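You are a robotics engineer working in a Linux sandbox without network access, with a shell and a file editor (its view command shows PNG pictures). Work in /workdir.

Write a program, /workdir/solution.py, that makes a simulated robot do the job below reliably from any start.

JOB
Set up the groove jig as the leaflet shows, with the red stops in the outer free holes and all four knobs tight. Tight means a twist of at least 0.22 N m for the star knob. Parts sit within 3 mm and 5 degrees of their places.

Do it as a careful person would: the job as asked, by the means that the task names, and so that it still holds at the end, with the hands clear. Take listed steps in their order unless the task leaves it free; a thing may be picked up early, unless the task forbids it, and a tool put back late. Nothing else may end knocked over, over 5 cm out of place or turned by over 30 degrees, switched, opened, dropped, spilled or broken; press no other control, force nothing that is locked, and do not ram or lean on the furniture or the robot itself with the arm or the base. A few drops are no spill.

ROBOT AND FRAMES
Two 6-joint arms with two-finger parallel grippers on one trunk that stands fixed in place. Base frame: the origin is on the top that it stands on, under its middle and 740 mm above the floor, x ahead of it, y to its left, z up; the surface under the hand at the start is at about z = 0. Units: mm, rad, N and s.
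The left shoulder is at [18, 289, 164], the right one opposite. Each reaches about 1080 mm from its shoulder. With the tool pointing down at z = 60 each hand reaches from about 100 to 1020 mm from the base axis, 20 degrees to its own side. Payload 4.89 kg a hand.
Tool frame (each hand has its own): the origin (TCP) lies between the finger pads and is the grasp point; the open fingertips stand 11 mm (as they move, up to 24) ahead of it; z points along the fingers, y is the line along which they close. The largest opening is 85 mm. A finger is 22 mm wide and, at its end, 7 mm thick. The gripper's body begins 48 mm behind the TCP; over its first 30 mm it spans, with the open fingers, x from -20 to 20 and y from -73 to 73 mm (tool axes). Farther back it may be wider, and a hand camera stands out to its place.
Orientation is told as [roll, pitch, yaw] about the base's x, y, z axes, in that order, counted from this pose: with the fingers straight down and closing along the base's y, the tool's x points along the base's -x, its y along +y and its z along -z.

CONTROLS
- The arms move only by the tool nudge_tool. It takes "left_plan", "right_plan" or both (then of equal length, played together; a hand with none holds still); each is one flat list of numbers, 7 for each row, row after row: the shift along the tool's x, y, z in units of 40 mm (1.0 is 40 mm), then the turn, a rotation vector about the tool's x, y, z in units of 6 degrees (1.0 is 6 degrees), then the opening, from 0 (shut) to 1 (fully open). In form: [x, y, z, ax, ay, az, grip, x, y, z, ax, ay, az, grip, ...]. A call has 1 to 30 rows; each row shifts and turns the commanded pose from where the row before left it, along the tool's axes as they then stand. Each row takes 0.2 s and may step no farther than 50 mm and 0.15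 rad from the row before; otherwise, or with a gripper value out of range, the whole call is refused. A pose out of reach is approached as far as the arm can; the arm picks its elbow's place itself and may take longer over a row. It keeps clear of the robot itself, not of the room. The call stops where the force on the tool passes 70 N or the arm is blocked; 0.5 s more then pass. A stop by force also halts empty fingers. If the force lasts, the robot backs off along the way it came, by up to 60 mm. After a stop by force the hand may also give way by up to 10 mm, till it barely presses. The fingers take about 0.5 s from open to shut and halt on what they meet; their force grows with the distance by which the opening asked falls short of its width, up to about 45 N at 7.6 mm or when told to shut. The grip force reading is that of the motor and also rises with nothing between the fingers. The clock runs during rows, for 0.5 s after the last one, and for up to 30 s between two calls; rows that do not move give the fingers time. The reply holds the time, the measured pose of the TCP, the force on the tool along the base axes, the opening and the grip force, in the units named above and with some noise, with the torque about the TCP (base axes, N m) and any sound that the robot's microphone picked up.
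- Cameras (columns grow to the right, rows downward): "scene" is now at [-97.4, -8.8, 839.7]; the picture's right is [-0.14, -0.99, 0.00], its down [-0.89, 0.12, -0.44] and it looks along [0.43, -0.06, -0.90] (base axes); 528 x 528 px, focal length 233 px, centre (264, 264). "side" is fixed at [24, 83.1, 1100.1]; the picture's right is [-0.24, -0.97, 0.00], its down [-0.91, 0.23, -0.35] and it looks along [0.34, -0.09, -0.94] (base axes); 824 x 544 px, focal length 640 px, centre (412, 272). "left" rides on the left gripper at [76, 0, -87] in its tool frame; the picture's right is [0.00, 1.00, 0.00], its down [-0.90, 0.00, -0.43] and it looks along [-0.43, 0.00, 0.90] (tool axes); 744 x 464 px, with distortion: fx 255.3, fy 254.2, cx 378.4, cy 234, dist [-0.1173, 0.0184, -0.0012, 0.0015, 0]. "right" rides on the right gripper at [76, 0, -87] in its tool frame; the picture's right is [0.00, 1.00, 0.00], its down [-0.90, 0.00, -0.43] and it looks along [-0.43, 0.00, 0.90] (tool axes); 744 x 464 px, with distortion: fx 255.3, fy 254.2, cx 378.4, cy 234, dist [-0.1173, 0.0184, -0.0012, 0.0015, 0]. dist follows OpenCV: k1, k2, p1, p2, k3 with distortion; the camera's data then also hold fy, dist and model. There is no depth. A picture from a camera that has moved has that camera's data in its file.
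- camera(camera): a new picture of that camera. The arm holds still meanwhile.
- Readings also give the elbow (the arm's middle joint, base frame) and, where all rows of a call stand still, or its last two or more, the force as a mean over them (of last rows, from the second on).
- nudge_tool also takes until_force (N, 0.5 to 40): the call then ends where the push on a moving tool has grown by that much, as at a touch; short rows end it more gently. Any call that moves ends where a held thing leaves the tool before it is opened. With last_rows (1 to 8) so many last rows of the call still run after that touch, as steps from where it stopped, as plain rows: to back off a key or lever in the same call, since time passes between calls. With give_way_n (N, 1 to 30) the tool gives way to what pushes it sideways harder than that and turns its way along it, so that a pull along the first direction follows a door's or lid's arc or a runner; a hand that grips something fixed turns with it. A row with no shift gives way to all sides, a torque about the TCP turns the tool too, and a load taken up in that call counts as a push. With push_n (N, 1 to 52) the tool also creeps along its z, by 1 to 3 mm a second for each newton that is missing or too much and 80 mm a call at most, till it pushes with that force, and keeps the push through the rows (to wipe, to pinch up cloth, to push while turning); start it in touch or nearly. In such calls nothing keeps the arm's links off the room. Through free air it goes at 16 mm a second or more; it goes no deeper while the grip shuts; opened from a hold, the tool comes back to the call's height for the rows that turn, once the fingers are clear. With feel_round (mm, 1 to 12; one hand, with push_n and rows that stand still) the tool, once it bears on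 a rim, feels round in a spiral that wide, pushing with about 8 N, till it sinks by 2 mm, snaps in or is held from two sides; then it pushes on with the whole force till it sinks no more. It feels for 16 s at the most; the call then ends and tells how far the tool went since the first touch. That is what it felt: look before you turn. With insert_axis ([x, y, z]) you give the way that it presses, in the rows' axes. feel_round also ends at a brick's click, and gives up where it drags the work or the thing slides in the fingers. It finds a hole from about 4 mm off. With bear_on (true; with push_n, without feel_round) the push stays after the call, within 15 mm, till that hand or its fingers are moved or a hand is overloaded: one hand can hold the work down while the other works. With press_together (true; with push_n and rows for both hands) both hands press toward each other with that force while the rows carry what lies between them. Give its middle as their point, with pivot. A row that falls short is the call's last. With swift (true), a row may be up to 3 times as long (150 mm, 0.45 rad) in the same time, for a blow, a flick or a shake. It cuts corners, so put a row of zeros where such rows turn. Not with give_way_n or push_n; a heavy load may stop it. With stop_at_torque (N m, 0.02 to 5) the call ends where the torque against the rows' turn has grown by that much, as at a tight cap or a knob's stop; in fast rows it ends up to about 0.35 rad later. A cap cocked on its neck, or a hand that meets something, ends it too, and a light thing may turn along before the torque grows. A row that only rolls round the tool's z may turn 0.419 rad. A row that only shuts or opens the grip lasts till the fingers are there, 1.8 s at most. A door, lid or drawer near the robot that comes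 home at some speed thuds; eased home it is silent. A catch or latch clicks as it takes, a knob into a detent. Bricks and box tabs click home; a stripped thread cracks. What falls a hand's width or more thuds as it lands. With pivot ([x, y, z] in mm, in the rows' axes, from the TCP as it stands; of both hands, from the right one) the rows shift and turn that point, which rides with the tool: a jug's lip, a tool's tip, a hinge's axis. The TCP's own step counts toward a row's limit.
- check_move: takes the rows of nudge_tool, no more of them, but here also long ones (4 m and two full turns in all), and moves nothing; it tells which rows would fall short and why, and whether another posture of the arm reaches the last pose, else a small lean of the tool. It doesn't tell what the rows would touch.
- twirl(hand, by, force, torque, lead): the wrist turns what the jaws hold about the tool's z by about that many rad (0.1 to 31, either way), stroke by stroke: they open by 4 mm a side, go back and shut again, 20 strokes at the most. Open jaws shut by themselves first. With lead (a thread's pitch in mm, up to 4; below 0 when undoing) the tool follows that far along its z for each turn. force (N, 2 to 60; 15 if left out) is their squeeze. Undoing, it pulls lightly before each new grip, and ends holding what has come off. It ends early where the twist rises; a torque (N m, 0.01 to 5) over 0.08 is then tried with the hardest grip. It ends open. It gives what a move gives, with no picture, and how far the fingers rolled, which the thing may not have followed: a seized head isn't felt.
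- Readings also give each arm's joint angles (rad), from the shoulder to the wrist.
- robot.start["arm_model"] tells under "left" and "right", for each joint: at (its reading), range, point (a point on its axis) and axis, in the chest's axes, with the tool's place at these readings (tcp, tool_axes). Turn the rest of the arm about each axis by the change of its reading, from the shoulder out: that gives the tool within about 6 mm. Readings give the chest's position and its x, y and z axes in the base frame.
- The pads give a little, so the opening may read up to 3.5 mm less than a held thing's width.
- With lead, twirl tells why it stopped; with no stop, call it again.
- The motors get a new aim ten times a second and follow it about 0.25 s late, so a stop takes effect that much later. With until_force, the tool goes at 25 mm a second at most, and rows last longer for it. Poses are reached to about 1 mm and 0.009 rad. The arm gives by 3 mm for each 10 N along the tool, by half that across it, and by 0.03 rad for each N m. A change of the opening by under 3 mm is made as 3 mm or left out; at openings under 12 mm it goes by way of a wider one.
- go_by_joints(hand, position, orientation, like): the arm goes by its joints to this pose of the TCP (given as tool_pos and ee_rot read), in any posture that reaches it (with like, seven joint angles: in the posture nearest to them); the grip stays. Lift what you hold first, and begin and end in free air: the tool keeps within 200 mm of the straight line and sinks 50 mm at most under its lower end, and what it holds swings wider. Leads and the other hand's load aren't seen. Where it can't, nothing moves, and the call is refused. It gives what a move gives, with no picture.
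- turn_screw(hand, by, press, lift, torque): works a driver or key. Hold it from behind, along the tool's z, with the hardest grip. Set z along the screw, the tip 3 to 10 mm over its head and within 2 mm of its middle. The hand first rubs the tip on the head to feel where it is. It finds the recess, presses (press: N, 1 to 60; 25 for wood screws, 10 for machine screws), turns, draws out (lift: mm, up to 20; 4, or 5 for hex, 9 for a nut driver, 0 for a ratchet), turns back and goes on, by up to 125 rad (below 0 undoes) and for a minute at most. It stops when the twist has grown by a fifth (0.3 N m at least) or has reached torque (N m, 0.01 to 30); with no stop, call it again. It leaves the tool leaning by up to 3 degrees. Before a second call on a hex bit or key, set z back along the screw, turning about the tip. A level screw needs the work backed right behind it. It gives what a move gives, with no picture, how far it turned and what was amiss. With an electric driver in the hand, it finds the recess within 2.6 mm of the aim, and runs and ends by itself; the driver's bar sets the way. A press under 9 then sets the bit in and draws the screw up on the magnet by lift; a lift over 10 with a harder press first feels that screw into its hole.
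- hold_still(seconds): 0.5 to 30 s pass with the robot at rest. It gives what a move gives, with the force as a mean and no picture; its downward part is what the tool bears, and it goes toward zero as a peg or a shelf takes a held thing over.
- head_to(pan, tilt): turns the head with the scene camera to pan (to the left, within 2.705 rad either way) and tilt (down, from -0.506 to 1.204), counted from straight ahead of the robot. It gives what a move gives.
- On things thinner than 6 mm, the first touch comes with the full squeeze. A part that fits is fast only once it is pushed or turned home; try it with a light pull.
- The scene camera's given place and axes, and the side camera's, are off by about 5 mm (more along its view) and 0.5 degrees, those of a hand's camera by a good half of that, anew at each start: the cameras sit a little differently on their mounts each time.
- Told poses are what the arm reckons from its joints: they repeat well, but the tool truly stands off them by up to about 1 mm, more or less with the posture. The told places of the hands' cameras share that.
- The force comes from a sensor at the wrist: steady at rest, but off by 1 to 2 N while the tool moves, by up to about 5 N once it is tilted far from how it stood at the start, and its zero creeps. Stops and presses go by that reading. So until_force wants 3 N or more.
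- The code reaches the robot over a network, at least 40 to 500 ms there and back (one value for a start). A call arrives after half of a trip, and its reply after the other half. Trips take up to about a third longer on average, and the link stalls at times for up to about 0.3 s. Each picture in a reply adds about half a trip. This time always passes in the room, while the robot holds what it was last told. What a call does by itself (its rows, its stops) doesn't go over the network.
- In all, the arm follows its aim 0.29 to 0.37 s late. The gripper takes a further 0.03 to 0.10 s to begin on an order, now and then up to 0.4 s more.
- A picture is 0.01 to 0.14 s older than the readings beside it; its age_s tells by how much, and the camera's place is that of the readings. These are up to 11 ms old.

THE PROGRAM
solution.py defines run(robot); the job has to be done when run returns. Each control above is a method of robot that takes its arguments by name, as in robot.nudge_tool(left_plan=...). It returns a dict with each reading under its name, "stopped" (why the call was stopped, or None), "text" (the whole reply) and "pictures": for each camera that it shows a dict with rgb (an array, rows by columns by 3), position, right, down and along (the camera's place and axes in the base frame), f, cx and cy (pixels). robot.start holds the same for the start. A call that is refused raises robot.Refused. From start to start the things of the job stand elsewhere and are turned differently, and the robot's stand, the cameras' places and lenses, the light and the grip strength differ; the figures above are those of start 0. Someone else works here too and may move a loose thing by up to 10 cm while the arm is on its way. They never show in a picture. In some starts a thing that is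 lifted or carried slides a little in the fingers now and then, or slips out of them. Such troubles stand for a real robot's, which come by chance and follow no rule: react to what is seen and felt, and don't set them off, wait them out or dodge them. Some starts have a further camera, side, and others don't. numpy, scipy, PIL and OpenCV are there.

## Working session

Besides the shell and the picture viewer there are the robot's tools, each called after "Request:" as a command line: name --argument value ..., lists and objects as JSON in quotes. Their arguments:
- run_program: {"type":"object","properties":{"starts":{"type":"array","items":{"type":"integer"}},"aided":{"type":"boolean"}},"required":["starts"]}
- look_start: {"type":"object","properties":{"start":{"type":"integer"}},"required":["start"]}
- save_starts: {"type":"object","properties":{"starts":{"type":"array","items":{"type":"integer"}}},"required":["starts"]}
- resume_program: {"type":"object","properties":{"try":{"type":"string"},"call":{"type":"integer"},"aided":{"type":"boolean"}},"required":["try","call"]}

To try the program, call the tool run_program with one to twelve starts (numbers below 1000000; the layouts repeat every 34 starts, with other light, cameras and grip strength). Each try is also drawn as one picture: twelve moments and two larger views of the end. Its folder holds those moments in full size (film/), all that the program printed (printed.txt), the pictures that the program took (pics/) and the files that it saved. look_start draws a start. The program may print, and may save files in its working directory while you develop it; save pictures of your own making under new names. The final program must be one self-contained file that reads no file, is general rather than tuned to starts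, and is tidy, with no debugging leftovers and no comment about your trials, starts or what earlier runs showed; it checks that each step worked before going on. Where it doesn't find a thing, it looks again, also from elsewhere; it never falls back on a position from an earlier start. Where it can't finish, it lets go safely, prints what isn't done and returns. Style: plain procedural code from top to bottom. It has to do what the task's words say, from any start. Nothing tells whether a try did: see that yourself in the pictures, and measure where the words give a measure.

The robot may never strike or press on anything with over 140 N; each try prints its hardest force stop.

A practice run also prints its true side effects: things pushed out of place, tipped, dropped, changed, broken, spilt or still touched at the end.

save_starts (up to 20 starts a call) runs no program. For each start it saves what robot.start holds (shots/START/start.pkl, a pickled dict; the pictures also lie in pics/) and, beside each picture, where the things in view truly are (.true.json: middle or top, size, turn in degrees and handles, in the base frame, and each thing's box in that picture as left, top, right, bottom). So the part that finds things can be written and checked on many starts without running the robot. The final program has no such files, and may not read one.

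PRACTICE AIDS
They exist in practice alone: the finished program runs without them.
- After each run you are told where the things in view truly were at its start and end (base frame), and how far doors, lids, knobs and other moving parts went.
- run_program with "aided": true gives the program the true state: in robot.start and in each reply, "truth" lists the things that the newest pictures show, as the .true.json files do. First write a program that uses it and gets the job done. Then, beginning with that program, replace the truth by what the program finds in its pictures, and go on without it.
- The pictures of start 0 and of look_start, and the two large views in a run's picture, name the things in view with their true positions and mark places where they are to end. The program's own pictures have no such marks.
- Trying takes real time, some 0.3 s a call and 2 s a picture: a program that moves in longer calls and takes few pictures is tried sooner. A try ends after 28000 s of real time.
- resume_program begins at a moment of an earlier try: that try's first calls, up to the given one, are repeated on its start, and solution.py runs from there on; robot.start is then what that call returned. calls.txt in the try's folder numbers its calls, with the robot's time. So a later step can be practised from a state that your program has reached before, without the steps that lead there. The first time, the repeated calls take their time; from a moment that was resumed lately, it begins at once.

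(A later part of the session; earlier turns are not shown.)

```bash
cd /workdir && cat src/i_handle.py src/j_job.py
```

```text
# ---------------------------------------------------------------- picking up and setting down

def relocate(thing, views):
    """Find a loose part again in new pictures; forget it where it is no longer thereabouts."""
    kind, screens = thing.kind, screens_for(thing)
    pose, share, count = settle(views, kind, thing.pose, screens)
    agreement = colour_match([screened(view, screens) for view in views], [likeness(view, kind) for view in views],
                             kind, pose[None])[1][0]
    found = Thing(kind, pose, share) if count >= 20 and agreement > 0.55 else None
    if found is None or share < 0.75:
        afresh = detect(views, kind, middle(kind, thing.pose), 220, thing)
        found = afresh if afresh and (found is None or afresh.share > share + 0.03) else found
    if found is None or found.share < LEAST_SHARE[kind]:
        state.loose.remove(thing)
    else:
        thing.pose, thing.share = found.pose, found.share


def nearest_alike(kind, pose, wanted):
    """The same part, named so that its frame is closest to the wanted one."""
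    count = {"pin": 360, "knob": 6}.get(kind, 2)
    spins = np.zeros((count, 6))
    spins[:, 5] = np.arange(count) * 2 * np.pi / count
    poses = pose @ changes(spins)
    return poses[np.einsum("ij,nij->n", wanted[:3, :3], poses[:, :3, :3]).argmax()]


def holds(hand):
    width = state.held[hand].width
    return width - 5 < measured_opening(hand) < width + 4


def check_hold(hand):
    if not holds(hand):
        raise Setback(f"the {state.held[hand].kind} slipped out of the {hand} hand")


def wrench(hand):
    return np.r_[state.reply[hand + "_wrist_force"], state.reply[hand + "_wrist_torque"]]


def close_on(hand, thing, tool, width):
    """Move in from near by and shut the fingers on the part. Returns whether it is held."""
    back, opening = state.aim[hand], state.grip[hand]
    stopped = move_straight(hand, tool, step=4, until_force=10)
    if not stopped and width - 5 < set_grip(hand, 0) < width + 4:
        log('  grasp', measured_opening(hand), (measured_pose(hand) - tool)[:3, 3].round(1), state.reply[hand + '_wrist_force'])
        state.held[hand], thing.width = thing, width
        thing.in_hand = inverse(measured_pose(hand)) @ thing.pose
        thing.in_hand[1, 3] -= middle(thing.kind, thing.in_hand)[1]
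        return True
    log('  NO GRASP', stopped, measured_opening(hand), (measured_pose(hand) - tool)[:3, 3].round(1))
    set_grip(hand, opening)
    move_straight(hand, back, step=10)
    return False


def pick_up(pick):
    """Go to the part, look at it once more, grasp it and lift it."""
    hand, thing, planned = pick.hand, pick.thing, pick.thing.pose
    set_grip(hand, pick.width + 2 * pick.gap)
    if not travel(hand, shift(z=PICK_RISE) @ planned @ pick.grasp):
        state.failed.append((hand, planned @ pick.grasp, 1.5))
        raise Setback(f"the {hand} hand found no way to the {thing.kind}")
    views = two_views(hand)
    state.search_at = middle(thing.kind, planned)
    relocate(thing, views)
    refresh(views)
    thing.pose = nearest_alike(thing.kind, thing.pose, planned)
    tool = thing.pose @ pick.grasp
    log('pick', thing.kind, hand, planned[:3, 3].round(), round(thing.share, 2), (thing.pose - planned)[:3, 3].round(1), round(angle_between(thing.pose, planned), 3), 'tilt', round(float(tilt(tool)), 2), 'cost', round(pick.cost, 2))
    if thing not in state.loose or distance(thing.pose, planned) > 8 or angle_between(thing.pose, planned) > 0.15 or (
            hand_room(tool[None], pick.width, pick.gap, room_boxes() + bench_boxes(thing))[0] < 0):
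        state.failed.append((hand, planned @ pick.grasp, 0.3))
        raise Setback(f"the {thing.kind} does not lie as it was thought to")
    move_straight(hand, shift(z=PICK_RISE - 8) @ tool)
    if not close_on(hand, thing, tool, pick.width):
        state.failed.append((hand, tool, 0.7))
        raise Setback(f"the {hand} hand got no grip on the {thing.kind}")
    state.loose.remove(thing)
    move_straight(hand, shift(z=PICK_RISE) @ tool, step=10)
    check_hold(hand)


def measure_held(hand, view, doubt=False):
    """Find how the held part lies in the fingers: it may have slid or tipped between the pads."""
    held = state.held[hand]

    def fit(start, reaches=(8, 5, 3, 2.5)):
        def place(values, _=None):
            return view.tool @ nudged(np.eye(4), values) @ start

        spread = (2, 1, 2, 0.01, 0.04, 0.03 if held.kind == "knob" else 0.01)
        values, share, count = fit_edges([view], held.kind, place, spread, reaches)
        return share * (count >= 15), nudged(np.eye(4), values) @ start

    def merit(found):
        slide = found[1] @ inverse(held.in_hand)
        return found[0] - 0.012 * distance(slide, np.eye(4)) - 0.6 * angle_between(slide, np.eye(4))

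    fits = [fit(held.in_hand)]
    if fits[0][0] < (0.85 if doubt else 0.45):
        slid = [fit(shift(x, 0, z) @ turn(y=pitch) @ held.in_hand)
                for x, z, pitch in product((0, -4, 4, -9, 9), (0, -4, 4), (0, -0.1, 0.1))]
        fits += [fit(in_hand, (3, 2.5)) for _, in_hand in sorted(slid, key=merit)[-5:]]
    share, in_hand = max(fits, key=lambda found: merit(found) + 0.13 * (found is fits[0]))
    d = in_hand @ inverse(held.in_hand); log('  held', round(share, 2), round(fits[0][0], 2), d[:3, 3].round(2), Rotation.from_matrix(d[:3, :3]).as_rotvec().round(3))
    if share > 0.4:
        held.in_hand = in_hand


def plate_seen(view):
    """Where this picture shows the plate, which takes out the arm's small error in this posture."""
    held = state.held[view.hand]
    screens = leaflet_boxes() + [thing_box(thing.kind, thing.pose, 2) for thing in state.loose + state.fitted]
    if held:
        screens.append(thing_box(held.kind, view.tool @ held.in_hand, 2))
    pose, share, count = fit_pose([view], "plate", state.plate, (0.7, 0.7, 0.4, 0, 0, 0.002), (3, 2.5, 2), screens)
    log('  plate', round(share, 2), count, (pose - state.plate)[:3, 3].round(2), round(1e3 * (yaw_of(pose) - yaw_of(state.plate)), 1))
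    return pose if count >= 20 and share > 0.5 else state.plate


def carry_to(hand, places, hover):
    """Carry the held part to above the one of the places that suits the arm best. Returns its index."""
    held = state.held[hand]
    tools = places @ inverse(held.in_hand)
    costs = (placing_costs(hand, held.kind, tools, measured_opening(hand)) + 2 * tilt(tools) ** 2
             + 0.05 * np.abs(wrist_roll(hand, tools) - wrist_roll(hand, state.aim[hand]))
             + np.linalg.norm(tools[:, :3, 3] - state.aim[hand][:3, 3], axis=1) / 400)
    for index in np.argsort(costs)[:3]:
        for height in (hover + 25, hover + 6):
            arrived = np.isfinite(costs[index]) and travel(hand, shift(z=height) @ tools[index])
            check_hold(hand)
            if arrived:
                return index
    raise Setback(f"the {hand} hand found no way with the {held.kind}")


def let_go(hand):
    set_grip(hand, measured_opening(hand) + 2 * RELEASE_GAP + 2)
    state.held[hand] = None
    move_straight(hand, shift(z=PICK_RISE) @ state.aim[hand], step=12)


def put_down(hand):
    """Lower the held part till it touches and let it go; where it is lost, that is the place to look first."""
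    held = state.held[hand]
    if holds(hand):
        move_straight(hand, shift(z=-state.aim[hand][2, 3]) @ state.aim[hand], step=2, until_force=5)
    held.pose = measured_pose(hand) @ held.in_hand
    state.search_at = middle(held.kind, held.pose)
    if holds(hand):
        flat = rested(held.kind, held.pose)
        log('  put down', middle(held.kind, held.pose).round(1), flat is not None)
        held.pose = held.pose if flat is None else flat
        state.loose.append(held)
    let_go(hand)


def put_aside(hand, rests):
    """Set the held part down on the bench at one of these poses."""
    rest = rests[carry_to(hand, rests, 0)]
    measure_held(hand, take_view(hand))
    move_straight(hand, shift(z=14) @ rest @ inverse(state.held[hand].in_hand), step=5, until_force=8)
    put_down(hand)


def drag(plan):
    """Press the fingertips on the part and slide it over the bench."""
    hand, thing = plan.hand, plan.thing
    set_grip(hand, 0)
    state.failed.append((hand, plan.tool, 0.3))
    if not travel(hand, shift(z=PICK_RISE) @ plan.tool):
        raise Setback(f"the {hand} hand found no way to the {thing.kind}")
    log('drag', thing.kind, hand, plan.tool[:3, 3].round(), plan.way[:3, 3].round(), round(float(tilt(plan.tool)), 2))
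    if move_straight(hand, shift(z=-6) @ plan.tool, step=2.5, until_force=6):
        move_straight(hand, shift(z=-5) @ state.aim[hand])
        move_straight(hand, plan.way @ state.aim[hand], step=5, until_force=30)
        log('  dragged', wrench(hand), (measured_pose(hand) - plan.tool)[:3, 3].round(1))
        thing.pose = shift(*(measured_pose(hand) - plan.tool)[:2, 3]) @ thing.pose
    move_straight(hand, shift(z=PICK_RISE) @ state.aim[hand], step=12)
    state.search_at = middle(thing.kind, thing.pose)
    relocate(thing, two_views(hand))


def hand_over(giver, take, meetings):
    """Pass the held part to the other hand, which takes it by another grasp."""
    held, taker = state.held[giver], take.hand
    measure_held(giver, take_view(giver))
    set_grip(taker, take.width + 24)
    for meeting in meetings[:4]:
        arrived = travel(giver, meeting @ inverse(held.in_hand))
        check_hold(giver)
        if arrived and travel(taker, meeting @ take.grasp @ shift(z=-PICK_RISE)):
            break
    else:
        raise Setback("the hands found no way to meet")
    measure_held(giver, take_view(giver))
    held.pose = measured_pose(giver) @ held.in_hand
    pose, share, count = fit_pose([take_view(taker)], held.kind, held.pose, (2, 2, 2, 0.02, 0.02, 0.02))
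    log('  offered', round(share, 2), count, (pose - held.pose)[:3, 3].round(1), round(angle_between(pose, held.pose), 3))
    if share > 0.5 and count >= 20:
        held.pose = pose
    width = held.width
    move_straight(taker, held.pose @ take.grasp @ shift(z=8 - PICK_RISE))
    if not close_on(taker, held, held.pose @ take.grasp, take.width):
        raise Setback(f"the {taker} hand could not take the {held.kind} over")
    set_grip(giver, width + 24)
    state.held[giver] = None
    move_straight(giver, state.aim[giver] @ shift(z=-PICK_RISE - 15), step=12)
    check_hold(taker)


def empty_hands():
    """Put down whatever a hand still holds: on a free spot, or else where it is."""
    for hand in HANDS:
        if held := state.held[hand]:
            try:
                check_hold(hand)
                held.pose = measured_pose(hand) @ held.in_hand
                put_aside(hand, free_rests(held)[:200])
            except Setback:
                put_down(hand)


# ---------------------------------------------------------------- fitting a part to the jig

def front_offset(view, plate, place):
    """How far the drawer front's hole stands aside from the pin's place."""
    front = next(thing for thing in state.fitted if thing.kind == "front")
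    screens = screens_for(front) + [thing_box("pin", view.tool @ state.held[view.hand].in_hand, 2)]
    pose, share, count = fit_pose([view], "front", front.pose, (3, 3, 0.3, 0, 0, 0.02), screens=screens)
    if share > 0.6 and count >= 20:
        front.pose = pose
    hole = apply(front.pose, [(x, 0, 0) for x in HOLES["front"]]) - (plate @ place)[:3, 3]
    log('  front', round(share, 2), count, hole[np.linalg.norm(hole, axis=1).argmin()].round(2))
    return hole[np.linalg.norm(hole, axis=1).argmin()] * (1, 1, 0)


def line_up(hand, place, attempt):
    """Bring the held part just over its place by sight.

    One picture tells least about the part's distance from the camera and a pin's lean, so later attempts vary that.
    Returns the tool's pose when the part is seated, and by how much it has to stand aside to enter.
    """
    held = state.held[hand]
    unsure = np.cross((0, 1, 0), held.in_hand[:3, 2]) if held.kind == "pin" else unit(CAMERA_AT)
    for _ in range(4):
        view = take_view(hand)
        check_hold(hand)
        measure_held(hand, view, doubt=attempt > 0)
        plate = plate_seen(view)
        tool = plate @ place @ inverse(shift(*NEARER[attempt] * unsure) @ held.in_hand)
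        askew = tilt(tool) > 0.06 or np.linalg.norm(apply(held.in_hand, (0, 0, KNOB_HUB))[:2]) > 2
        if (held.kind == "knob" and askew) or hand_room(
                tool[None], measured_opening(hand), 0, room_boxes() + bench_boxes())[0] < -1:
            raise Setback(f"the {held.kind} has slid in the fingers")
        aside = front_offset(view, plate, place) if held.kind == "pin" else np.zeros(3)
        hover = shift(*aside + HOVER[held.kind] * UP) @ tool
        move_straight(hand, hover, step=5, until_force=15)
        if distance(view.tool, hover) < 9 and angle_between(view.tool, hover) < 0.02:
            break
    return tool, aside


def lower(hand, pose):
    """Go slowly down to the pose, circling a little if the part catches. Returns whether it is free there."""
    before = wrench(hand)
    circling = [shift(x, y) @ pose for x, y in circle(1.5, 10)]
    for poses in (straight(state.aim[hand], pose, 2.5, 0.01), circling):
        stopped = follow(hand, [*poses, pose, pose, pose], until_force=25)
        push = wrench(hand) - before
        log('  lower', stopped and stopped[:20], (measured_pose(hand) - pose)[:3, 3].round(1), push.round(2))
        if not stopped and push[2] < 3.5 and np.linalg.norm(push[3:5]) < 0.22:
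            return True
        if stopped:
            break
    return False


def push_home(hand, tool, aside):
    """Lower the held part through its entry down to its seat. Returns whether it got there."""
    kind = state.held[hand].kind
    entered = shift(z=ENTRY[kind] - 5.5) @ tool
    if not lower(hand, shift(*aside) @ entered):
        return False
    if kind == "pin":
        move_straight(hand, shift(z=-5) @ entered, step=2.5)
        if not lower(hand, shift(z=4) @ tool):
            return False
    elif kind != "stop":
        move_straight(hand, shift(z=4) @ tool, step=4, until_force=20)
    stopped = move_straight(hand, shift(z=-7) @ tool, step=1.5, until_force=10)
    log('  seat', stopped and stopped[:20], (measured_pose(hand) - tool)[:3, 3].round(1), wrench(hand))
    return bool(stopped) and measured_pose(hand)[2, 3] - tool[2, 3] < 3.5


def set_on_stud(hand, tool):
    """Lower the held knob till it meets the thread. Returns whether the stud has gone into its hub."""
    stopped = move_straight(hand, shift(z=1) @ tool, step=1.2, until_force=5)
    log('  stud', stopped and stopped[:20], (measured_pose(hand) - tool)[:3, 3].round(1), wrench(hand))
    return bool(stopped) and measured_pose(hand)[2, 3] - tool[2, 3] < ENTRY["knob"] - 1.5


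def twirl(hand, direction):
    """Turn the knob between the fingers till the wrist feels a reason to stop. Returns that and the turn."""
    rolled = 0.0
    for _ in range(5):
        state.reply = state.robot.twirl(hand=hand, by=31.0 * direction, force=20.0, lead=THREAD_PITCH * direction,
                                        torque=KNOB_TORQUE * (1 if direction > 0 else 2))
        state.aim[hand], state.grip[hand] = measured_pose(hand), measured_opening(hand)
        rolled += abs(state.reply["fingers rolled"])
        log('  twirl', state.reply["stopped"], state.reply["fingers rolled"], state.aim[hand][:3, 3].round(1))
        if state.reply["stopped"]:
            break
    return state.reply["stopped"] or "", rolled


def screw_on(hand):
    """Run the knob down its stud and tighten it; where it binds early, take it off again."""
    why, rolled = twirl(hand, 1)
    if "torque asked for" not in why or rolled * THREAD_PITCH / (2 * np.pi) < 4.5:
        twirl(hand, -1)
        set_grip(hand, 0)
        move_straight(hand, shift(z=HOVER["knob"]) @ state.aim[hand], step=2, until_force=15)
        raise Misfit("the knob did not run down its stud")


def seat_error(views, thing, place):
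    """How far the pictures show the part's ends from their place; None where they don't show the part."""
    kind, pose = thing.kind, plate_seen(views[-1]) @ place
    if kind in HOLES:
        spread = (2, 2, 4, 0.02, 0.02, 0.01)
        guesses = [pose] + [pose @ shift(z=4.5) @ turn(y=end * 11 / SIZE[kind][0]) for end in (-1, 1)]
    else:
        spread = (1, 1, 4, 0, 0, 0.2)
        guesses = [pose @ turn(z=k * np.pi / 12) for k in range(4 if kind == "knob" else 1)]
    fits = [fit_pose(views, kind, guess, spread, screens=screens_for()) for guess in guesses]
    thing.pose, share, count = max(fits, key=lambda fit: fit[1] + 0.03 * (fit is fits[0]))
    ends = [(x * SIZE[kind][0] / 2 * (kind in HOLES), 0, 0) for x in (-1, 1)]
    miss = np.linalg.norm(apply(thing.pose, ends) - apply(pose, ends), axis=1)
    log('  seated', round(share, 2), count, (thing.pose - pose)[:3, 3].round(2), miss.round(1), kind == 'stop' and (peg_match(views, thing.pose), peg_match(views, thing.pose @ resting_poses(kind)[2])))
    if share < max(LEAST_SHARE[kind], 0.6) or count < 15:
        return None
    if kind == "stop" and peg_match(views, thing.pose @ resting_poses(kind)[2]) > peg_match(views, thing.pose) + 0.1:
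        return PEG_LENGTH
    return miss.max()


def confirm(hand, thing, place):
    """Check by sight that the part sits in its place, from farther off if need be."""
    state.search_at = (state.plate @ place)[:3, 3]
    error = seat_error(two_views(hand), thing, place)
    if error is None and go_over(hand, state.search_at, 200):
        error = seat_error(two_views(hand), thing, place)
    if error is None or error > 2.8:
        raise Misfit(f"the {thing.kind} does not sit in its place")
    state.fitted.append(thing)


def insert(hand, place):
    """Fit the held part at its place on the plate, let it go and check it."""
    held, places = state.held[hand], alike(state.held[hand].kind, place)
    place = places[carry_to(hand, state.plate @ places, HOVER[held.kind])]
    for attempt in range(len(NEARER)):
        tool, aside = line_up(hand, place, attempt)
        if set_on_stud(hand, tool) if held.kind == "knob" else push_home(hand, tool, aside):
            break
        check_hold(hand)
        move_straight(hand, shift(z=HOVER[held.kind] + tool[2, 3] - state.aim[hand][2, 3]) @ state.aim[hand], step=5)
    else:
        raise Misfit(f"the {held.kind} does not go in")
    if held.kind == "knob":
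        screw_on(hand)
        dev_torque(hand)
    let_go(hand)
    confirm(hand, held, place)


# ---------------------------------------------------------------- the job

def job_steps():
    """The leaflet's steps in their order: each part's kind and its place on the plate."""
    plate, batten, front, rail = (SIZE[kind][2] for kind in ("plate", "batten", "front", "rail"))
    across = np.pi / 2
    return ([("batten", flat_pose(0, y, plate, 0)) for y in (150, -150)]
            + [("front", flat_pose(0, 0, plate, across))]
            + [("pin", flat_pose(x, y, plate + front - PIN_SHAFT, 0)) for x, y in PIN_HOLES]
            + [("rail", flat_pose(x, 0, plate + batten, across)) for x in (PEG_PITCH, -PEG_PITCH)]
            + [("knob", flat_pose(x, y, plate + batten + rail, 0)) for x, y in STUDS]
            + [("stop", flat_pose(0, y, plate + batten + rail, 0)) for y in (92, -92)])


def look_closely(spot, height):
    """Two pictures of a spot, by whichever hand gets over it; none where neither does."""
    for hand in sorted(HANDS, key=lambda hand: SIDE[hand] * spot[1]):
        if go_over(hand, (*spot[:2], 0), height):
            return two_views(hand)
    return []


def bench_cells():
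    """Points all over the bench at which a part could lie in the open."""
    cells = apply(state.plate, list(product(range(BENCH_FRONT + 20, BACK_WALL, 40),
                                            range(SIDE_WALL + 20, BENCH_LEFT, 40), [10])))
    cells[:, 2] += support_height(cells)
    return cells[box_gap(room_boxes() + base_boxes() + [leaflet_zone()], cells[:, None], 0) > -15]


def search(kind, looks):
    """Look where a part was lost, then wherever the bench has been seen least, until none of its kind is missing."""
    cells, spot = bench_cells(), state.search_at
    wanted = 1 / (1 + np.linalg.norm(cells - spot, axis=1) / 200) + (box_gap([jig_zone()], cells[:, None], 0) < 0)
    for look in range(looks):
        known = list(state.loose)
        if views := look_closely(spot, 200 if look % 3 == 2 else 280):
            refresh(views)
        for view in views:
            pixels = project(view, cells)
            wanted *= 1 - 0.7 * in_sight(screened(view, screens_for()), pixels) * ramp(pixels[:, 2], 480, 300)
        for thing in [thing for thing in state.loose if thing not in known and thing.kind == kind]:
            if views := look_closely(middle(kind, thing.pose), 190):
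                relocate(thing, views)
        if missing(kind) <= 0:
            return
        wanted[np.linalg.norm((cells - spot)[:, :2], axis=1) < 70] *= 0.4
        spot = cells[(np.exp(-(point_gaps(cells, cells) / 70) ** 2) @ wanted).argmax()]
        log('  next', spot.round(), wanted.sum().round(1))


def relay(plan):
    pick, rest = plan
    pick_up(pick)
    put_aside(pick.hand, alike(pick.thing.kind, rest))


def inspect_jig():
    """Look for parts that lie about on the jig, even if they are thought to be elsewhere."""
    if views := look_closely(state.plate[:3, 3], 280):
        refresh(views)
        for kind in NEEDED:
            if sum(thing.kind == kind for thing in state.fitted) < NEEDED[kind]:
                note(detect(views, kind, state.plate[:3, 3], 220))


def clear_jig(kind):
    """Move loose parts of other kinds off the jig."""
    for thing in list(state.loose):
        if thing.kind != kind and thing in state.loose and on_jig(thing) and (plan := plan_relay(thing)):
            relay(plan)


def fetch(kind, goals):
    """Get a part of this kind into a hand so that it can be fitted at one of the goals. Returns that hand."""
    for attempt in range(5):
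        if missing(kind) > 0:
            search(kind, 4 if any(thing.kind == kind for thing in state.loose) else 36)
        things = [thing for thing in state.loose if thing.kind == kind]
        if not things:
            raise Failure(f"no {kind} was found")
        things = [thing for thing in things if not lies_under(thing)] or things
        things = [thing for thing in things if on_jig(thing)] or things
        picks = [pick for thing in things if (pick := best_pick(thing, goals, fitting_costs(kind)))]
        if picks:
            pick = min(picks, key=lambda pick: pick.cost)
            pick_up(pick)
            return pick.hand
        thing = things[state.random.integers(len(things))]
        if plan := plan_relay(thing, goals):
            relay(plan)
        elif plan := plan_handover(thing, goals):
            pick, take, meetings = plan
            pick_up(pick)
            hand_over(pick.hand, take, meetings)
            return take.hand
        elif attempt % 2 and (plan := plan_drag(thing)):
            drag(plan)
        else:
            state.loose.remove(thing)
            state.search_at = middle(kind, thing.pose)
    raise Setback(f"no way was found to take hold of a {kind}")


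def do_step(kind, place):
    deadline = state.reply["time_s"] + STEP_PATIENCE
    for _ in range(14):
        try:
            clear_jig(kind)
            insert(fetch(kind, alike(kind, state.plate @ place)), place)
            return
        except Setback as setback:
            print(f"Trying again: {setback}.")
            empty_hands()
            if isinstance(setback, Misfit):
                inspect_jig()
        if state.reply["time_s"] > deadline:
            break
    raise Failure(f"the {kind} could not be fitted")


def begin(robot):
    state.robot, state.reply = robot, robot.start
    state.shoulder = {hand: np.array([60.0, -420 * SIDE[hand], 164]) for hand in HANDS}
    state.aim = {hand: measured_pose(hand) for hand in HANDS}
    state.grip = {hand: measured_opening(hand) for hand in HANDS}
    state.held = {hand: None for hand in HANDS}
    state.mount = {hand: np.eye(4) for hand in HANDS}
    state.bench_colours = {hand: [] for hand in HANDS}
    state.plate, state.leaflet, state.search_at = None, None, np.array([300.0, 0, 0])
    state.loose, state.fitted, state.failed = [], [], []
    state.shapes, state.grasps = make_shapes(), {kind: make_grasps(kind) for kind in NEEDED}
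    state.random = np.random.default_rng(0)


def withdraw():
    """Take both hands away from the jig."""
    for hand in HANDS:
        any(travel(hand, pose) for pose in rest_poses(hand))


def run(robot):
    begin(robot)
    steps = job_steps()
    try:
        survey()
        for kind, place in steps:
            do_step(kind, place)
        print("The jig is set up, with all four knobs tight.")
    except (Failure, robot.Refused) as failure:
        empty_hands()
        left = ", ".join(kind for kind, _ in steps[len(state.fitted):])
        print(f"Stopped: {failure}. Not fitted: {left}.")
    withdraw()
```

```bash
cd /workdir && cat t_dev.py ed.py dv.py mv.py lg.py tp.py rails.py; ls runs | tail -20
```

```text
import pickle,os,json,time,traceback
TRUTH=[None]; DATA=[]; CALLS=[0]; LOG=[]
_tv=take_view
NV=[0]
def flush():
    if DATA: pickle.dump(DATA,open('d_%03d.pkl'%((NV[0]-1)//20),'wb'))
def take_view(h):
    v=_tv(h); DATA.append((getattr(state,'tag',''),h,v.picture,{k:x for k,x in state.reply.items() if k!='pictures'},pickle.dumps(frozen()))); DATA[-1][3]['truth']=TRUTH[0]; log('  [view %d]'%NV[0]); NV[0]+=1
    if NV[0]%20==0: flush(); DATA.clear()
    if NV[0]==VIEW_CAP: raise Failure('dev cap')
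    return v
VIEW_CAP=330
def log(*a):
    s=' '.join(map(str,a))
    if s.startswith('  [view') and LOG: LOG[-1]+=' '+s.strip()
    else: LOG.append(s)
_print=print
def print(*a): _print(len(state.fitted),*a); log('!!',*a)
def show(): log(' '.join('%s(%.0f,%.0f,%.0f|%.2f|%.2f)'%(t.kind[0],*middle(t.kind,t.pose),t.pose[2,2],t.share) for t in state.loose))
class Counting:
    def __init__(s,r): s.r=r; s.Refused=r.Refused; s.start=r.start
    def __getattr__(s,n):
        f=getattr(s.r,n)
        def g(*a,**k):
            CALLS[0]+=1; r=f(*a,**k)
            st=r.get('stopped')
            if n=='camera': TRUTH[0]=r.get('truth')
            if st and 'as much as was asked' not in st and n!='twirl': log('  STOP',CALLS[0],st[:150])
            snd=[l for l in r.get('text','').split('\n') if 'sound' in l or 'heard' in l]
            if snd: log('  SOUND',CALLS[0],snd)
            return r
        return g
def frozen():
    s={k:v for k,v in vars(state).items() if k not in('robot','reply','shapes','grasps')}
    s['loose']=[vars(t) for t in state.loose]; s['fitted']=[vars(t) for t in state.fitted]; s['held']={h:t and vars(t) for h,t in state.held.items()}
    return s
def thaw(s):
    vars(state).update(s); state.loose=[Thing(**t) for t in s['loose']]; state.fitted=[Thing(**t) for t in s['fitted']]; state.held={h:t and Thing(**t) for h,t in s['held'].items()}
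def checkpoint(name):
    pickle.dump((CALLS[0],frozen(),{k:x for k,x in state.reply.items() if k!='pictures'}),open('cp_%03d.pkl'%CALLS[0],'wb')); log('#',CALLS[0],name,'t=%.0f'%state.reply['time_s'],'real=%.0f'%(time.time()-T0))
    open('log.txt','w').write('\n'.join(LOG)+'\n')
_do_step,_survey,_begin,_run,_steps,_search=do_step,survey,begin,run,job_steps,search
def search(kind,n): log('SEARCH',kind,n); _search(kind,n); show()
def do_step(kind,place):
    if SKIP[0]>0: SKIP[0]-=1; return
    checkpoint(kind); state.tag=kind; _do_step(kind,place)
def survey():
    if state.plate is None: _survey(); show()
SKIP=[0]
def begin(robot):
    _begin(robot); state.robot=Counting(robot)
    if robot.start.get('time_s',9)>=1:
        CALLS[0],s,rep=pickle.load(open(open('/workdir/resume.txt').read().strip(),'rb')); thaw(s); SKIP[0]=len(state.fitted)
        state.reply=rep; state.reply=robot.hold_still(seconds=0.5)
        for h in HANDS: retrack(h)
def dev_torque(h):
    if sum(t.kind=='knob' for t in state.fitted)!=1: return
    set_grip(h,0); T=state.aim[h]; out=[]
    for a in (0,.02,.04,.06,.08,.1,.13,.16):
        follow(h,[T@turn(z=a)]*3); out.append('%.3f:%.2f'%(angle_between(T,measured_pose(h)),wrench(h)[5]))
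        if abs(wrench(h)[5])>.42: break
    log('  torque',measured_opening(h),' '.join(out))
def run(robot):
    global T0
    T0=time.time(); np.set_printoptions(suppress=True)
    try: _run(robot)
    except Exception: log(traceback.format_exc()); _print(traceback.format_exc()[-500:])
    finally:
        checkpoint('end'); flush()
def sub(f,a,b,cnt=1):
    s=open(f).read(); assert s.count(a)>=1,(f,a); open(f,'w').write(s.replace(a,b,cnt))
def between(f,a,b,new):
    s=open(f).read(); i=s.index(a); j=s.index(b,i) if b else len(s); open(f,'w').write(s[:i]+new+s[j:])
import pickle,glob,json,os,cv2,numpy as np,re
import lib
from lib import *
PL=json.load(open('/workdir/plates.json'))
GR={k:make_grasps(k) for k in NEEDED}
def setup():
    state.shoulder = {h: np.array([60,-420*SIDE[h],164.]) for h in HANDS}
    state.grip = {h: 85. for h in HANDS}; state.held = {h: None for h in HANDS}
    state.mount = {h: np.eye(4) for h in HANDS}
    state.bench_colours={h:[] for h in HANDS}
    state.plate = state.leaflet = None; state.loose, state.fitted = [], []
    state.shapes=make_shapes(); state.grasps=GR; state.failed=[]
    state.random = np.random.default_rng(0)
def views(d):
    setup(); out=[]
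    for tag,h,pic,rep in pickle.load(open(d+'/data.pkl','rb')):
        state.reply=rep; v=make_view(h,pic); v.tag=tag; v.reply=rep; out.append(v)
    return out
def sets(): return sorted((os.path.dirname(f) for f in glob.glob('/workdir/runs/*/data.pkl')),key=lambda d:(num(d)%34,num(d)))
def num(d): return int(d.split('start')[-1])
def sheet(ims,cols,name='a',sc=1):
    ims=[cv2.resize(i,None,fx=sc,fy=sc,interpolation=cv2.INTER_AREA if sc<1 else cv2.INTER_CUBIC) if sc!=1 else i for i in ims]
    H=max(i.shape[0] for i in ims);W=max(i.shape[1] for i in ims)
    ims=[cv2.copyMakeBorder(i,0,H-i.shape[0],0,W-i.shape[1],0) for i in ims]
    while len(ims)%cols: ims.append(np.zeros_like(ims[0]))
    cv2.imwrite('/workdir/pics/'+name+'.png',np.vstack([np.hstack(ims[k:k+cols]) for k in range(0,len(ims),cols)]))
def bgr(v): return v.picture['rgb'][:,:,::-1].copy()

def draw(v,kind,pose,im=None,sc=1,col=(0,255,0),screens=()):
    if im is None: im=cv2.resize(bgr(v),None,fx=sc,fy=sc,interpolation=cv2.INTER_CUBIC)
    p,t=seen_edges(v,kind,pose,screens)
    for u,w,_ in project(v,apply(pose,p)):
        cv2.circle(im,(int(((u+.5)*sc-.5)*16),int(((w+.5)*sc-.5)*16)),16,col,-1,cv2.LINE_AA,4)
    return im
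def crop(v,kind,pose,sc=3,half=60,draw_it=True):
    im=draw(v,kind,pose,sc=sc) if draw_it else cv2.resize(bgr(v),None,fx=sc,fy=sc,interpolation=cv2.INTER_CUBIC)
    u,w,_=project(v,middle(kind,pose))
    return cv2.getRectSubPix(im,(2*half*sc,2*half*sc),(float(np.clip(u,0,743))*sc,float(np.clip(w,0,463))*sc))
import tr
KN={'end stop':'stop','index pin':'pin','star knob':'knob','jig batten':'batten','guide rail':'rail','drawer front':'front'}
def truth(n):
    os.chdir('/workdir'); out=[]
    for t in tr.things(n%34):
        if t['name'] in KN:
            k=KN[t['name']]; out.append((k,np.array(t['centre']),t))
    return out
def calibrated(d):
    V=views(d); P=shift(*PL[str(num(d)%34)]); state.plate=P
    lf=[t for t in tr.things(num(d)%34) if t['name']=='leaflet'][0]
    state.leaflet=flat_pose(*lf['centre'][:2],0,np.radians(lf['yaw']+90))
    for h in HANDS:
        vs=[v for v in V if v.hand==h and v.tag=='cal']
        def place(x,v): return v.told@inverse(nudged(np.eye(4),x))@inverse(v.told)@P@flat_pose(x[6],x[7],0,x[8])
        x,sh,n=fit_edges(vs,'plate',place,[3,3,5,.01,.01,.01,1,1,.002],(12,10,6,4,2.5,2.5))
        assert sh>.8
        state.mount[h]=nudged(np.eye(4),x)
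    return V
def load2(d):
    setup(); thaw(pickle.load(open(d+'/state.pkl','rb'))); out=[]
    for tag,h,pic,rep in pickle.load(open(d+'/data2.pkl','rb')):
        state.reply=rep; v=make_view(h,pic); v.tag=tag; v.reply=rep; out.append(v)
    return out
def sets2(run='011'): return sorted(glob.glob('/workdir/runs/%s_start*'%run),key=num)

def thaw(s):
    T=lambda t: Thing(**(t if isinstance(t,dict) else vars(t)))
    vars(state).update(s); state.loose=[T(t) for t in s['loose']]; state.fitted=[T(t) for t in s['fitted']]; state.held={h:t and T(t) for h,t in s['held'].items()}
lib.log=print
class load:
    def __init__(s,d): s.d=d; s.c={}; s.n=len(glob.glob(d+'/d_*.pkl'))
    def chunk(s,k):
        if k not in s.c:
            if len(s.c)>2: s.c.clear()
            s.c[k]=pickle.load(open(s.d+'/d_%03d.pkl'%k,'rb'))
        return s.c[k]
    def __len__(s): return 20*(s.n-1)+len(s.chunk(s.n-1))
    def __getitem__(s,i):
        if isinstance(i,slice): return [s[k] for k in range(*i.indices(len(s)))]
        return s.chunk(i//20)[i%20]
_D={}; _B={}
def at(run,i):
    """view i of a t_dev run, with the state as it was then"""
    d=glob.glob('/workdir/runs/%s'%run)[0]
    if d not in _D: _D.clear(); _D[d]=load(d)
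    if d not in _B:
        setup()
        for tag,h,pic,rep,st in _D[d][:13]:
            thaw({k:v for k,v in pickle.loads(st).items() if k!='bench_colours'}); state.reply=rep; make_view(h,pic)
        _B[d]=state.bench_colours
    tag,h,pic,rep,st=_D[d][i]; setup(); thaw(pickle.loads(st)); state.reply=rep
    state.bench_colours={h:list(x) for h,x in _B[d].items()}
    return make_view(h,pic)
def marked(run,i,sc=1,all=True):
    v=at(run,i); im=cv2.resize(bgr(v),None,fx=sc,fy=sc,interpolation=cv2.INTER_CUBIC)
    for t in (state.loose+state.fitted)*all: draw(v,t.kind,t.pose,im,sc)
    t=state.held[v.hand]
    if t and all: draw(v,t.kind,v.tool@t.in_hand,im,sc,(0,255,255))
    cv2.putText(im,'%s %d'%(run[-3:],i),(5,20),0,.6,(0,255,255),2); return im
import sys
from dv import *
# mv.py cols scale marks run:i ...
sheet([marked('*'.join(a.split(':')[0].split('_')),int(a.split(':')[1]),float(sys.argv[2]),int(sys.argv[3])) for a in sys.argv[4:]],int(sys.argv[1]))
import sys,re,glob
# lg.py 021_213 from_pattern [n] [drop regex]
L=open(glob.glob('runs/%s/log.txt'%sys.argv[1].replace('_','*'))[0]).read().split('\n')
i=next(k for k,l in enumerate(L) if re.search(sys.argv[2],l)); n=int(sys.argv[3]) if len(sys.argv)>3 else 30
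skip=sys.argv[4] if len(sys.argv)>4 else '^  plate|^  twirl|SOUND|NO WAY.*(dropped|left the)'
out=[]
for l in L[i:]:
    vs=re.findall(r'\[view (\d+)\]',l); l=re.sub(r' ?\[view \d+\]','',l)
    if re.search(skip,l): l=''
    if re.match(r'\w\(',l): l=l.split(' ')[-1]
    l=re.sub(r'(?<=\d)\.(?=[ \]])','',re.sub(r'\s+',' ',l)).replace('[ ','[').replace('Trying again: the ','').replace('; the commanded pose is now the measured one','')
    l=re.sub(r'stopped in row (\d+) \(\w+ hand\): the force on the tool changed.*?tool got',r'force@\1',l)
    if l: out.append(l[:130])
    if vs and out: out[-1]+=' v'+vs[0]+('-'+vs[-1] if len(vs)>1 else '')
print('\n'.join(out[:n]))
# tp.py run kindname from to : truth of a kind per view, when it changes
import sys
from dv import *
d=glob.glob('runs/'+sys.argv[1].replace('_','*'))[0]; D=load(d); name=sys.argv[2]; last=[]
for i in range(int(sys.argv[3]),min(int(sys.argv[4]),len(D))):
    T=D[i][3]['truth'] or []
    for t in T:
        if name in t['name']:
            key=[t.get('centre') or t.get('top'),t.get('size'),t.get('yaw')]
            c=np.array(key[0],float)
            if not any(np.abs(c-l).max()<1.5 for l in last[-3:]): print(i,{k:v for k,v in t.items() if k not in('name','box','boxes')}); last.append(c)
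from dv import *
import sys
np.set_printoptions(suppress=True,linewidth=170)
def spacing(V,stops):
    """rail offsets from the same pictures, relative to each other"""
    H=[]
    for t in state.fitted:
        if t.kind!='rail': continue
        scr=room_boxes()+[thing_box(k,state.plate@P,3) for k,P in job_steps() if k in('knob','pin') or (k=='stop' and stops)]
        p,s,n=fit_pose(V,'rail',flat_pose(*t.pose[:2,3],37,yaw_of(t.pose)),(1,1,.1,0,0,.005),(3,2.5,2),scr)
        h=apply(inverse(state.plate)@p,[(x,0,0) for x in (-150,-92,92,150)]); h=h[np.argsort(h[:,1])]; H.append(h)
    return ' '.join('x%s y%4.1f'%((h[[0,3],0]-62*np.sign(h[0,0])).round(1),h[:,1].mean()) for h in H)+' sp%s'%((np.abs(H[0]-H[1])[1:3,0]-124).round(1))
for d in sorted(glob.glob('/workdir/runs/%s_*'%sys.argv[1])):
    r=os.path.basename(d); D=load(d); L=open(d+'/log.txt').read().split('\n')
    i0=[i for i,l in enumerate(L) if re.match(r'# \d+ stop',l)]; k0=[i for i,l in enumerate(L) if re.match(r'# \d+ knob',l)]
    if not i0: continue
    before=[int(x) for l in L[:k0[0]] if l.startswith('  seat ') for x in re.findall(r'view (\d+)',l)[-2:]][-2:]
    after=[int(x) for l in L[:i0[0]] if l.startswith('  twirl') or l.startswith('  torque') for x in re.findall(r'view (\d+)',l)[-2:]]
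    B=[at(r,i) for i in before]; A=[at(r,i) for i in after]
    print(r[-3:],spacing(B,0),'|',spacing(A,0),flush=True)
022_start258
022_start261
022_start262
022_start263
022_start265
022_start267
022_start268
022_start271
023_start274
023_start276
023_start277
023_start283
023_start289
023_start291
023_start293
023_start294
023_start298
023_start299
023_start304
023_start305
```

View /workdir/pics/a.png

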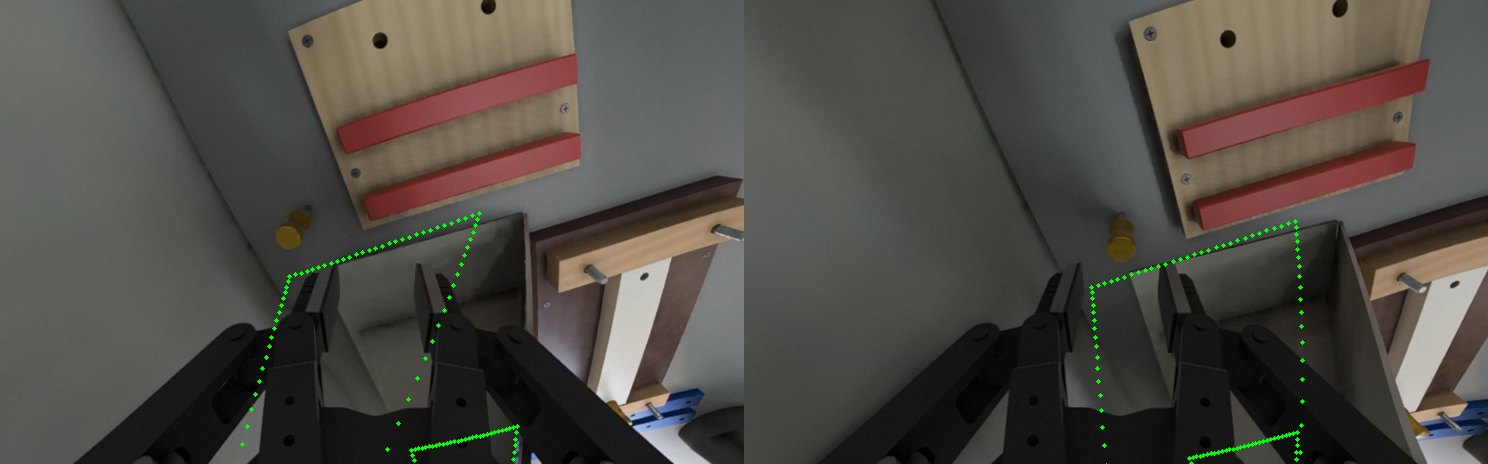

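```bash
cd /workdir && python3 tp.py 023_277 leaflet 0 60; python3 lg.py 023_277 '# .* front' 30; ls runs/023_start277 runs/023_start277/film | head -60; grep -n "" runs/023_start277/calls.txt | sed -n 100,150p | cut -c1-200
```

```text
0 {'centre': [571.0, 24.0, 133.0], 'size': [420.0, 193.0, 265.0], 'yaw': -87.0, 'tilt': 0, 'foot_top_z': [0.0, 265.0]}
43 {'centre': [542.0, 27.0, 138.0], 'size': [420.0, 193.0, 265.0], 'yaw': -92.0, 'tilt': 4, 'foot_top_z': [0.0, 277.0]}
44 {'centre': [550.0, 26.0, 133.0], 'size': [420.0, 193.0, 265.0], 'yaw': -92.0, 'tilt': 0, 'foot_top_z': [0.0, 265.0]}
45 {'centre': [445.0, 63.0, 73.0], 'size': [420.0, 193.0, 265.0], 'yaw': -84.0, 'tilt': 112, 'foot_top_z': [-71.0, 217.0]}
46 {'centre': [438.0, 60.0, 97.0], 'size': [420.0, 193.0, 265.0], 'yaw': -84.0, 'tilt': 130, 'foot_top_z': [-75.0, 269.0]}
49 {'centre': [437.0, 60.0, 100.0], 'size': [420.0, 193.0, 265.0], 'yaw': -84.0, 'tilt': 132, 'foot_top_z': [-75.0, 274.0]}
55 {'centre': [449.0, 65.0, 68.0], 'size': [420.0, 193.0, 265.0], 'yaw': -84.0, 'tilt': 102, 'foot_top_z': [-53.0, 190.0]}
56 {'centre': [452.0, 69.0, 67.0], 'size': [420.0, 193.0, 265.0], 'yaw': -85.0, 'tilt': 102, 'foot_top_z': [-56.0, 189.0]}
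58 {'centre': [456.0, 75.0, 65.0], 'size': [420.0, 193.0, 265.0], 'yaw': -88.0, 'tilt': 103, 'foot_top_z': [-60.0, 189.0]}
# 129 front t=187 real=286 v31-32
pick front left [270 507 0] 1.0 [0.4 -0.4 -0.1] 0.0 tilt 0.17 cost 0.97
 grasp 52.1 [1.2 -0.7 -1.2] [-0.2, 0.9, 0.1] v33
 held 0.94 0.94 [0.42 -0.43 -0.06] [0 0.002 -0.001] v34
 held 0.94 0.94 [0.17 -0.13 -0.06] [0 0.001 0.001]
 lower None [-0.6 -0.1 0.4] [0.2 0.1 0.1 -0.01 0.01 -0.01]
 seat stopped in row 7 (le [-0.5 -0.4 0.1] [-0.3 -0.3 1.6 0.27 0.03 0.02] v35-36
 seated 1.0 173 [-0.23 -0.28 -0.14] [0.6 0.5] False
# 161 pin t=232 real=327 v37-38
pick pin right [326 -373 0] 0.7 [0.5 -0.4 0 ] 0.004 tilt 0.0 cost 0.0
 grasp 17.2 [-0.1 -0.1 1.2] [-0.5, -0.5, 0.8] v39
 held 0.6 0.6 [-0.15 -0.11 -0.66] [0 0.007 -0 ]
 front 0.98 44 [-0.08 0.04 10.04] v40
 held 0.46 0.46 [0.12 -0.02 -0.18] [-0 0.005 -0 ]
 front 0.88 35 [-0.23 0.04 10.07]
 lower None [0.6 -0 0.4] [-0.2 0.1 0.2 -0.01 -0.04 0.02]
 lower None [0.5 0 1.1] [-0.5 0.3 -0.1 -0.02 0 0 ]
 seat stopped in row 8 (ri [0.6 0.3 0.6] [-0.4 -0.2 0.6 0.06 -0.06 0.02] v41-42
 seated 0.7 61 [0.24 0.09 1.54] [1.6 1.6] False
# 193 pin t=277 real=368 v43-44
pick pin right [628 -241 0] 0.78 [-0.2 0.1 0 ] 0.009 tilt 0.0 cost 0.06
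 grasp 17.2 [-0.6 0.1 0.6] [-0.3, -0.2, 0.2] v45
 held 0.5 0.5 [-0.18 -0.13 -0.61] [-0 0.011 -0 ]
 front 0.0 0 [0.97 0.16 9.62] v46
 held 0.64 0.64 [0.33 0.21 -0.02] [-0.001 0.011 -0 ]
 front 0.16 3 [1.05 0.03 9.61] v47
 held 0.64 0.64 [0.21 0.16 -0.35] [-0.001 0.013 0 ]
 front 0.16 3 [1.02 0.07 9.61] v48
 held 0.69 0.69 [0.06 -0.09 -0.25] [0 0.008 -0 ]
 front 0.15 3 [1.03 0.19 9.61]
runs/023_start277:
calls.txt
cp_055.pkl
cp_088.pkl
cp_129.pkl
cp_161.pkl
cp_193.pkl
cp_605.pkl
d_000.pkl
d_001.pkl
d_002.pkl
d_003.pkl
d_004.pkl
d_005.pkl
d_006.pkl
film
film.png
log.txt
pics
printed.txt
solution.py

runs/023_start277/film:
00_0s.png
01_25s.png
02_87s.png
03_112s.png
04_146s.png
05_204s.png
06_255s.png
07_354s.png
08_445s.png
09_551s.png
10_762s.png
11_837s.png
100:100 145.6 s check_move
101:101 146.7 s nudge_tool
102:102 146.7 s check_move
103:103 153.4 s nudge_tool
104:104 154.4 s nudge_tool
105:105 154.5 s check_move
106:106 155.8 s nudge_tool
107:107 155.8 s camera
108:108 157.2 s nudge_tool
109:109 157.2 s camera
110:110 160.5 s nudge_tool
111:111 163.6 s nudge_tool
112:112 164.9 s nudge_tool
113:113 166.7 s nudge_tool
114:114 166.8 s check_move
115:115 171.5 s nudge_tool
116:116 171.5 s camera
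117:117 173.3 s nudge_tool
118:118 173.5 s camera
119:119 174.5 s nudge_tool
120:120 176.8 s nudge_tool
121:121 179.0 s nudge_tool
122:122 180.9 s nudge_tool
123:123 183.0 s nudge_tool
124:124 184.7 s nudge_tool
125:125 184.7 s check_move
126:126 186.0 s nudge_tool
127:127 186.1 s camera
128:128 187.4 s nudge_tool
129:129 187.5 s camera
130:130 187.9 s check_move
131:131 189.3 s nudge_tool
132:132 189.4 s check_move
133:133 193.0 s nudge_tool
134:134 193.1 s check_move
135:135 194.3 s nudge_tool
136:136 194.5 s camera
137:137 195.8 s nudge_tool
138:138 195.9 s camera
139:139 199.0 s nudge_tool
140:140 202.0 s nudge_tool
141:141 203.9 s nudge_tool
142:142 205.8 s nudge_tool
143:143 205.8 s check_move
144:144 208.9 s nudge_tool
145:145 209.0 s check_move
146:146 215.8 s nudge_tool
147:147 218.1 s nudge_tool
148:148 218.2 s camera
149:149 220.2 s nudge_tool
150:150 220.2 s camera
```

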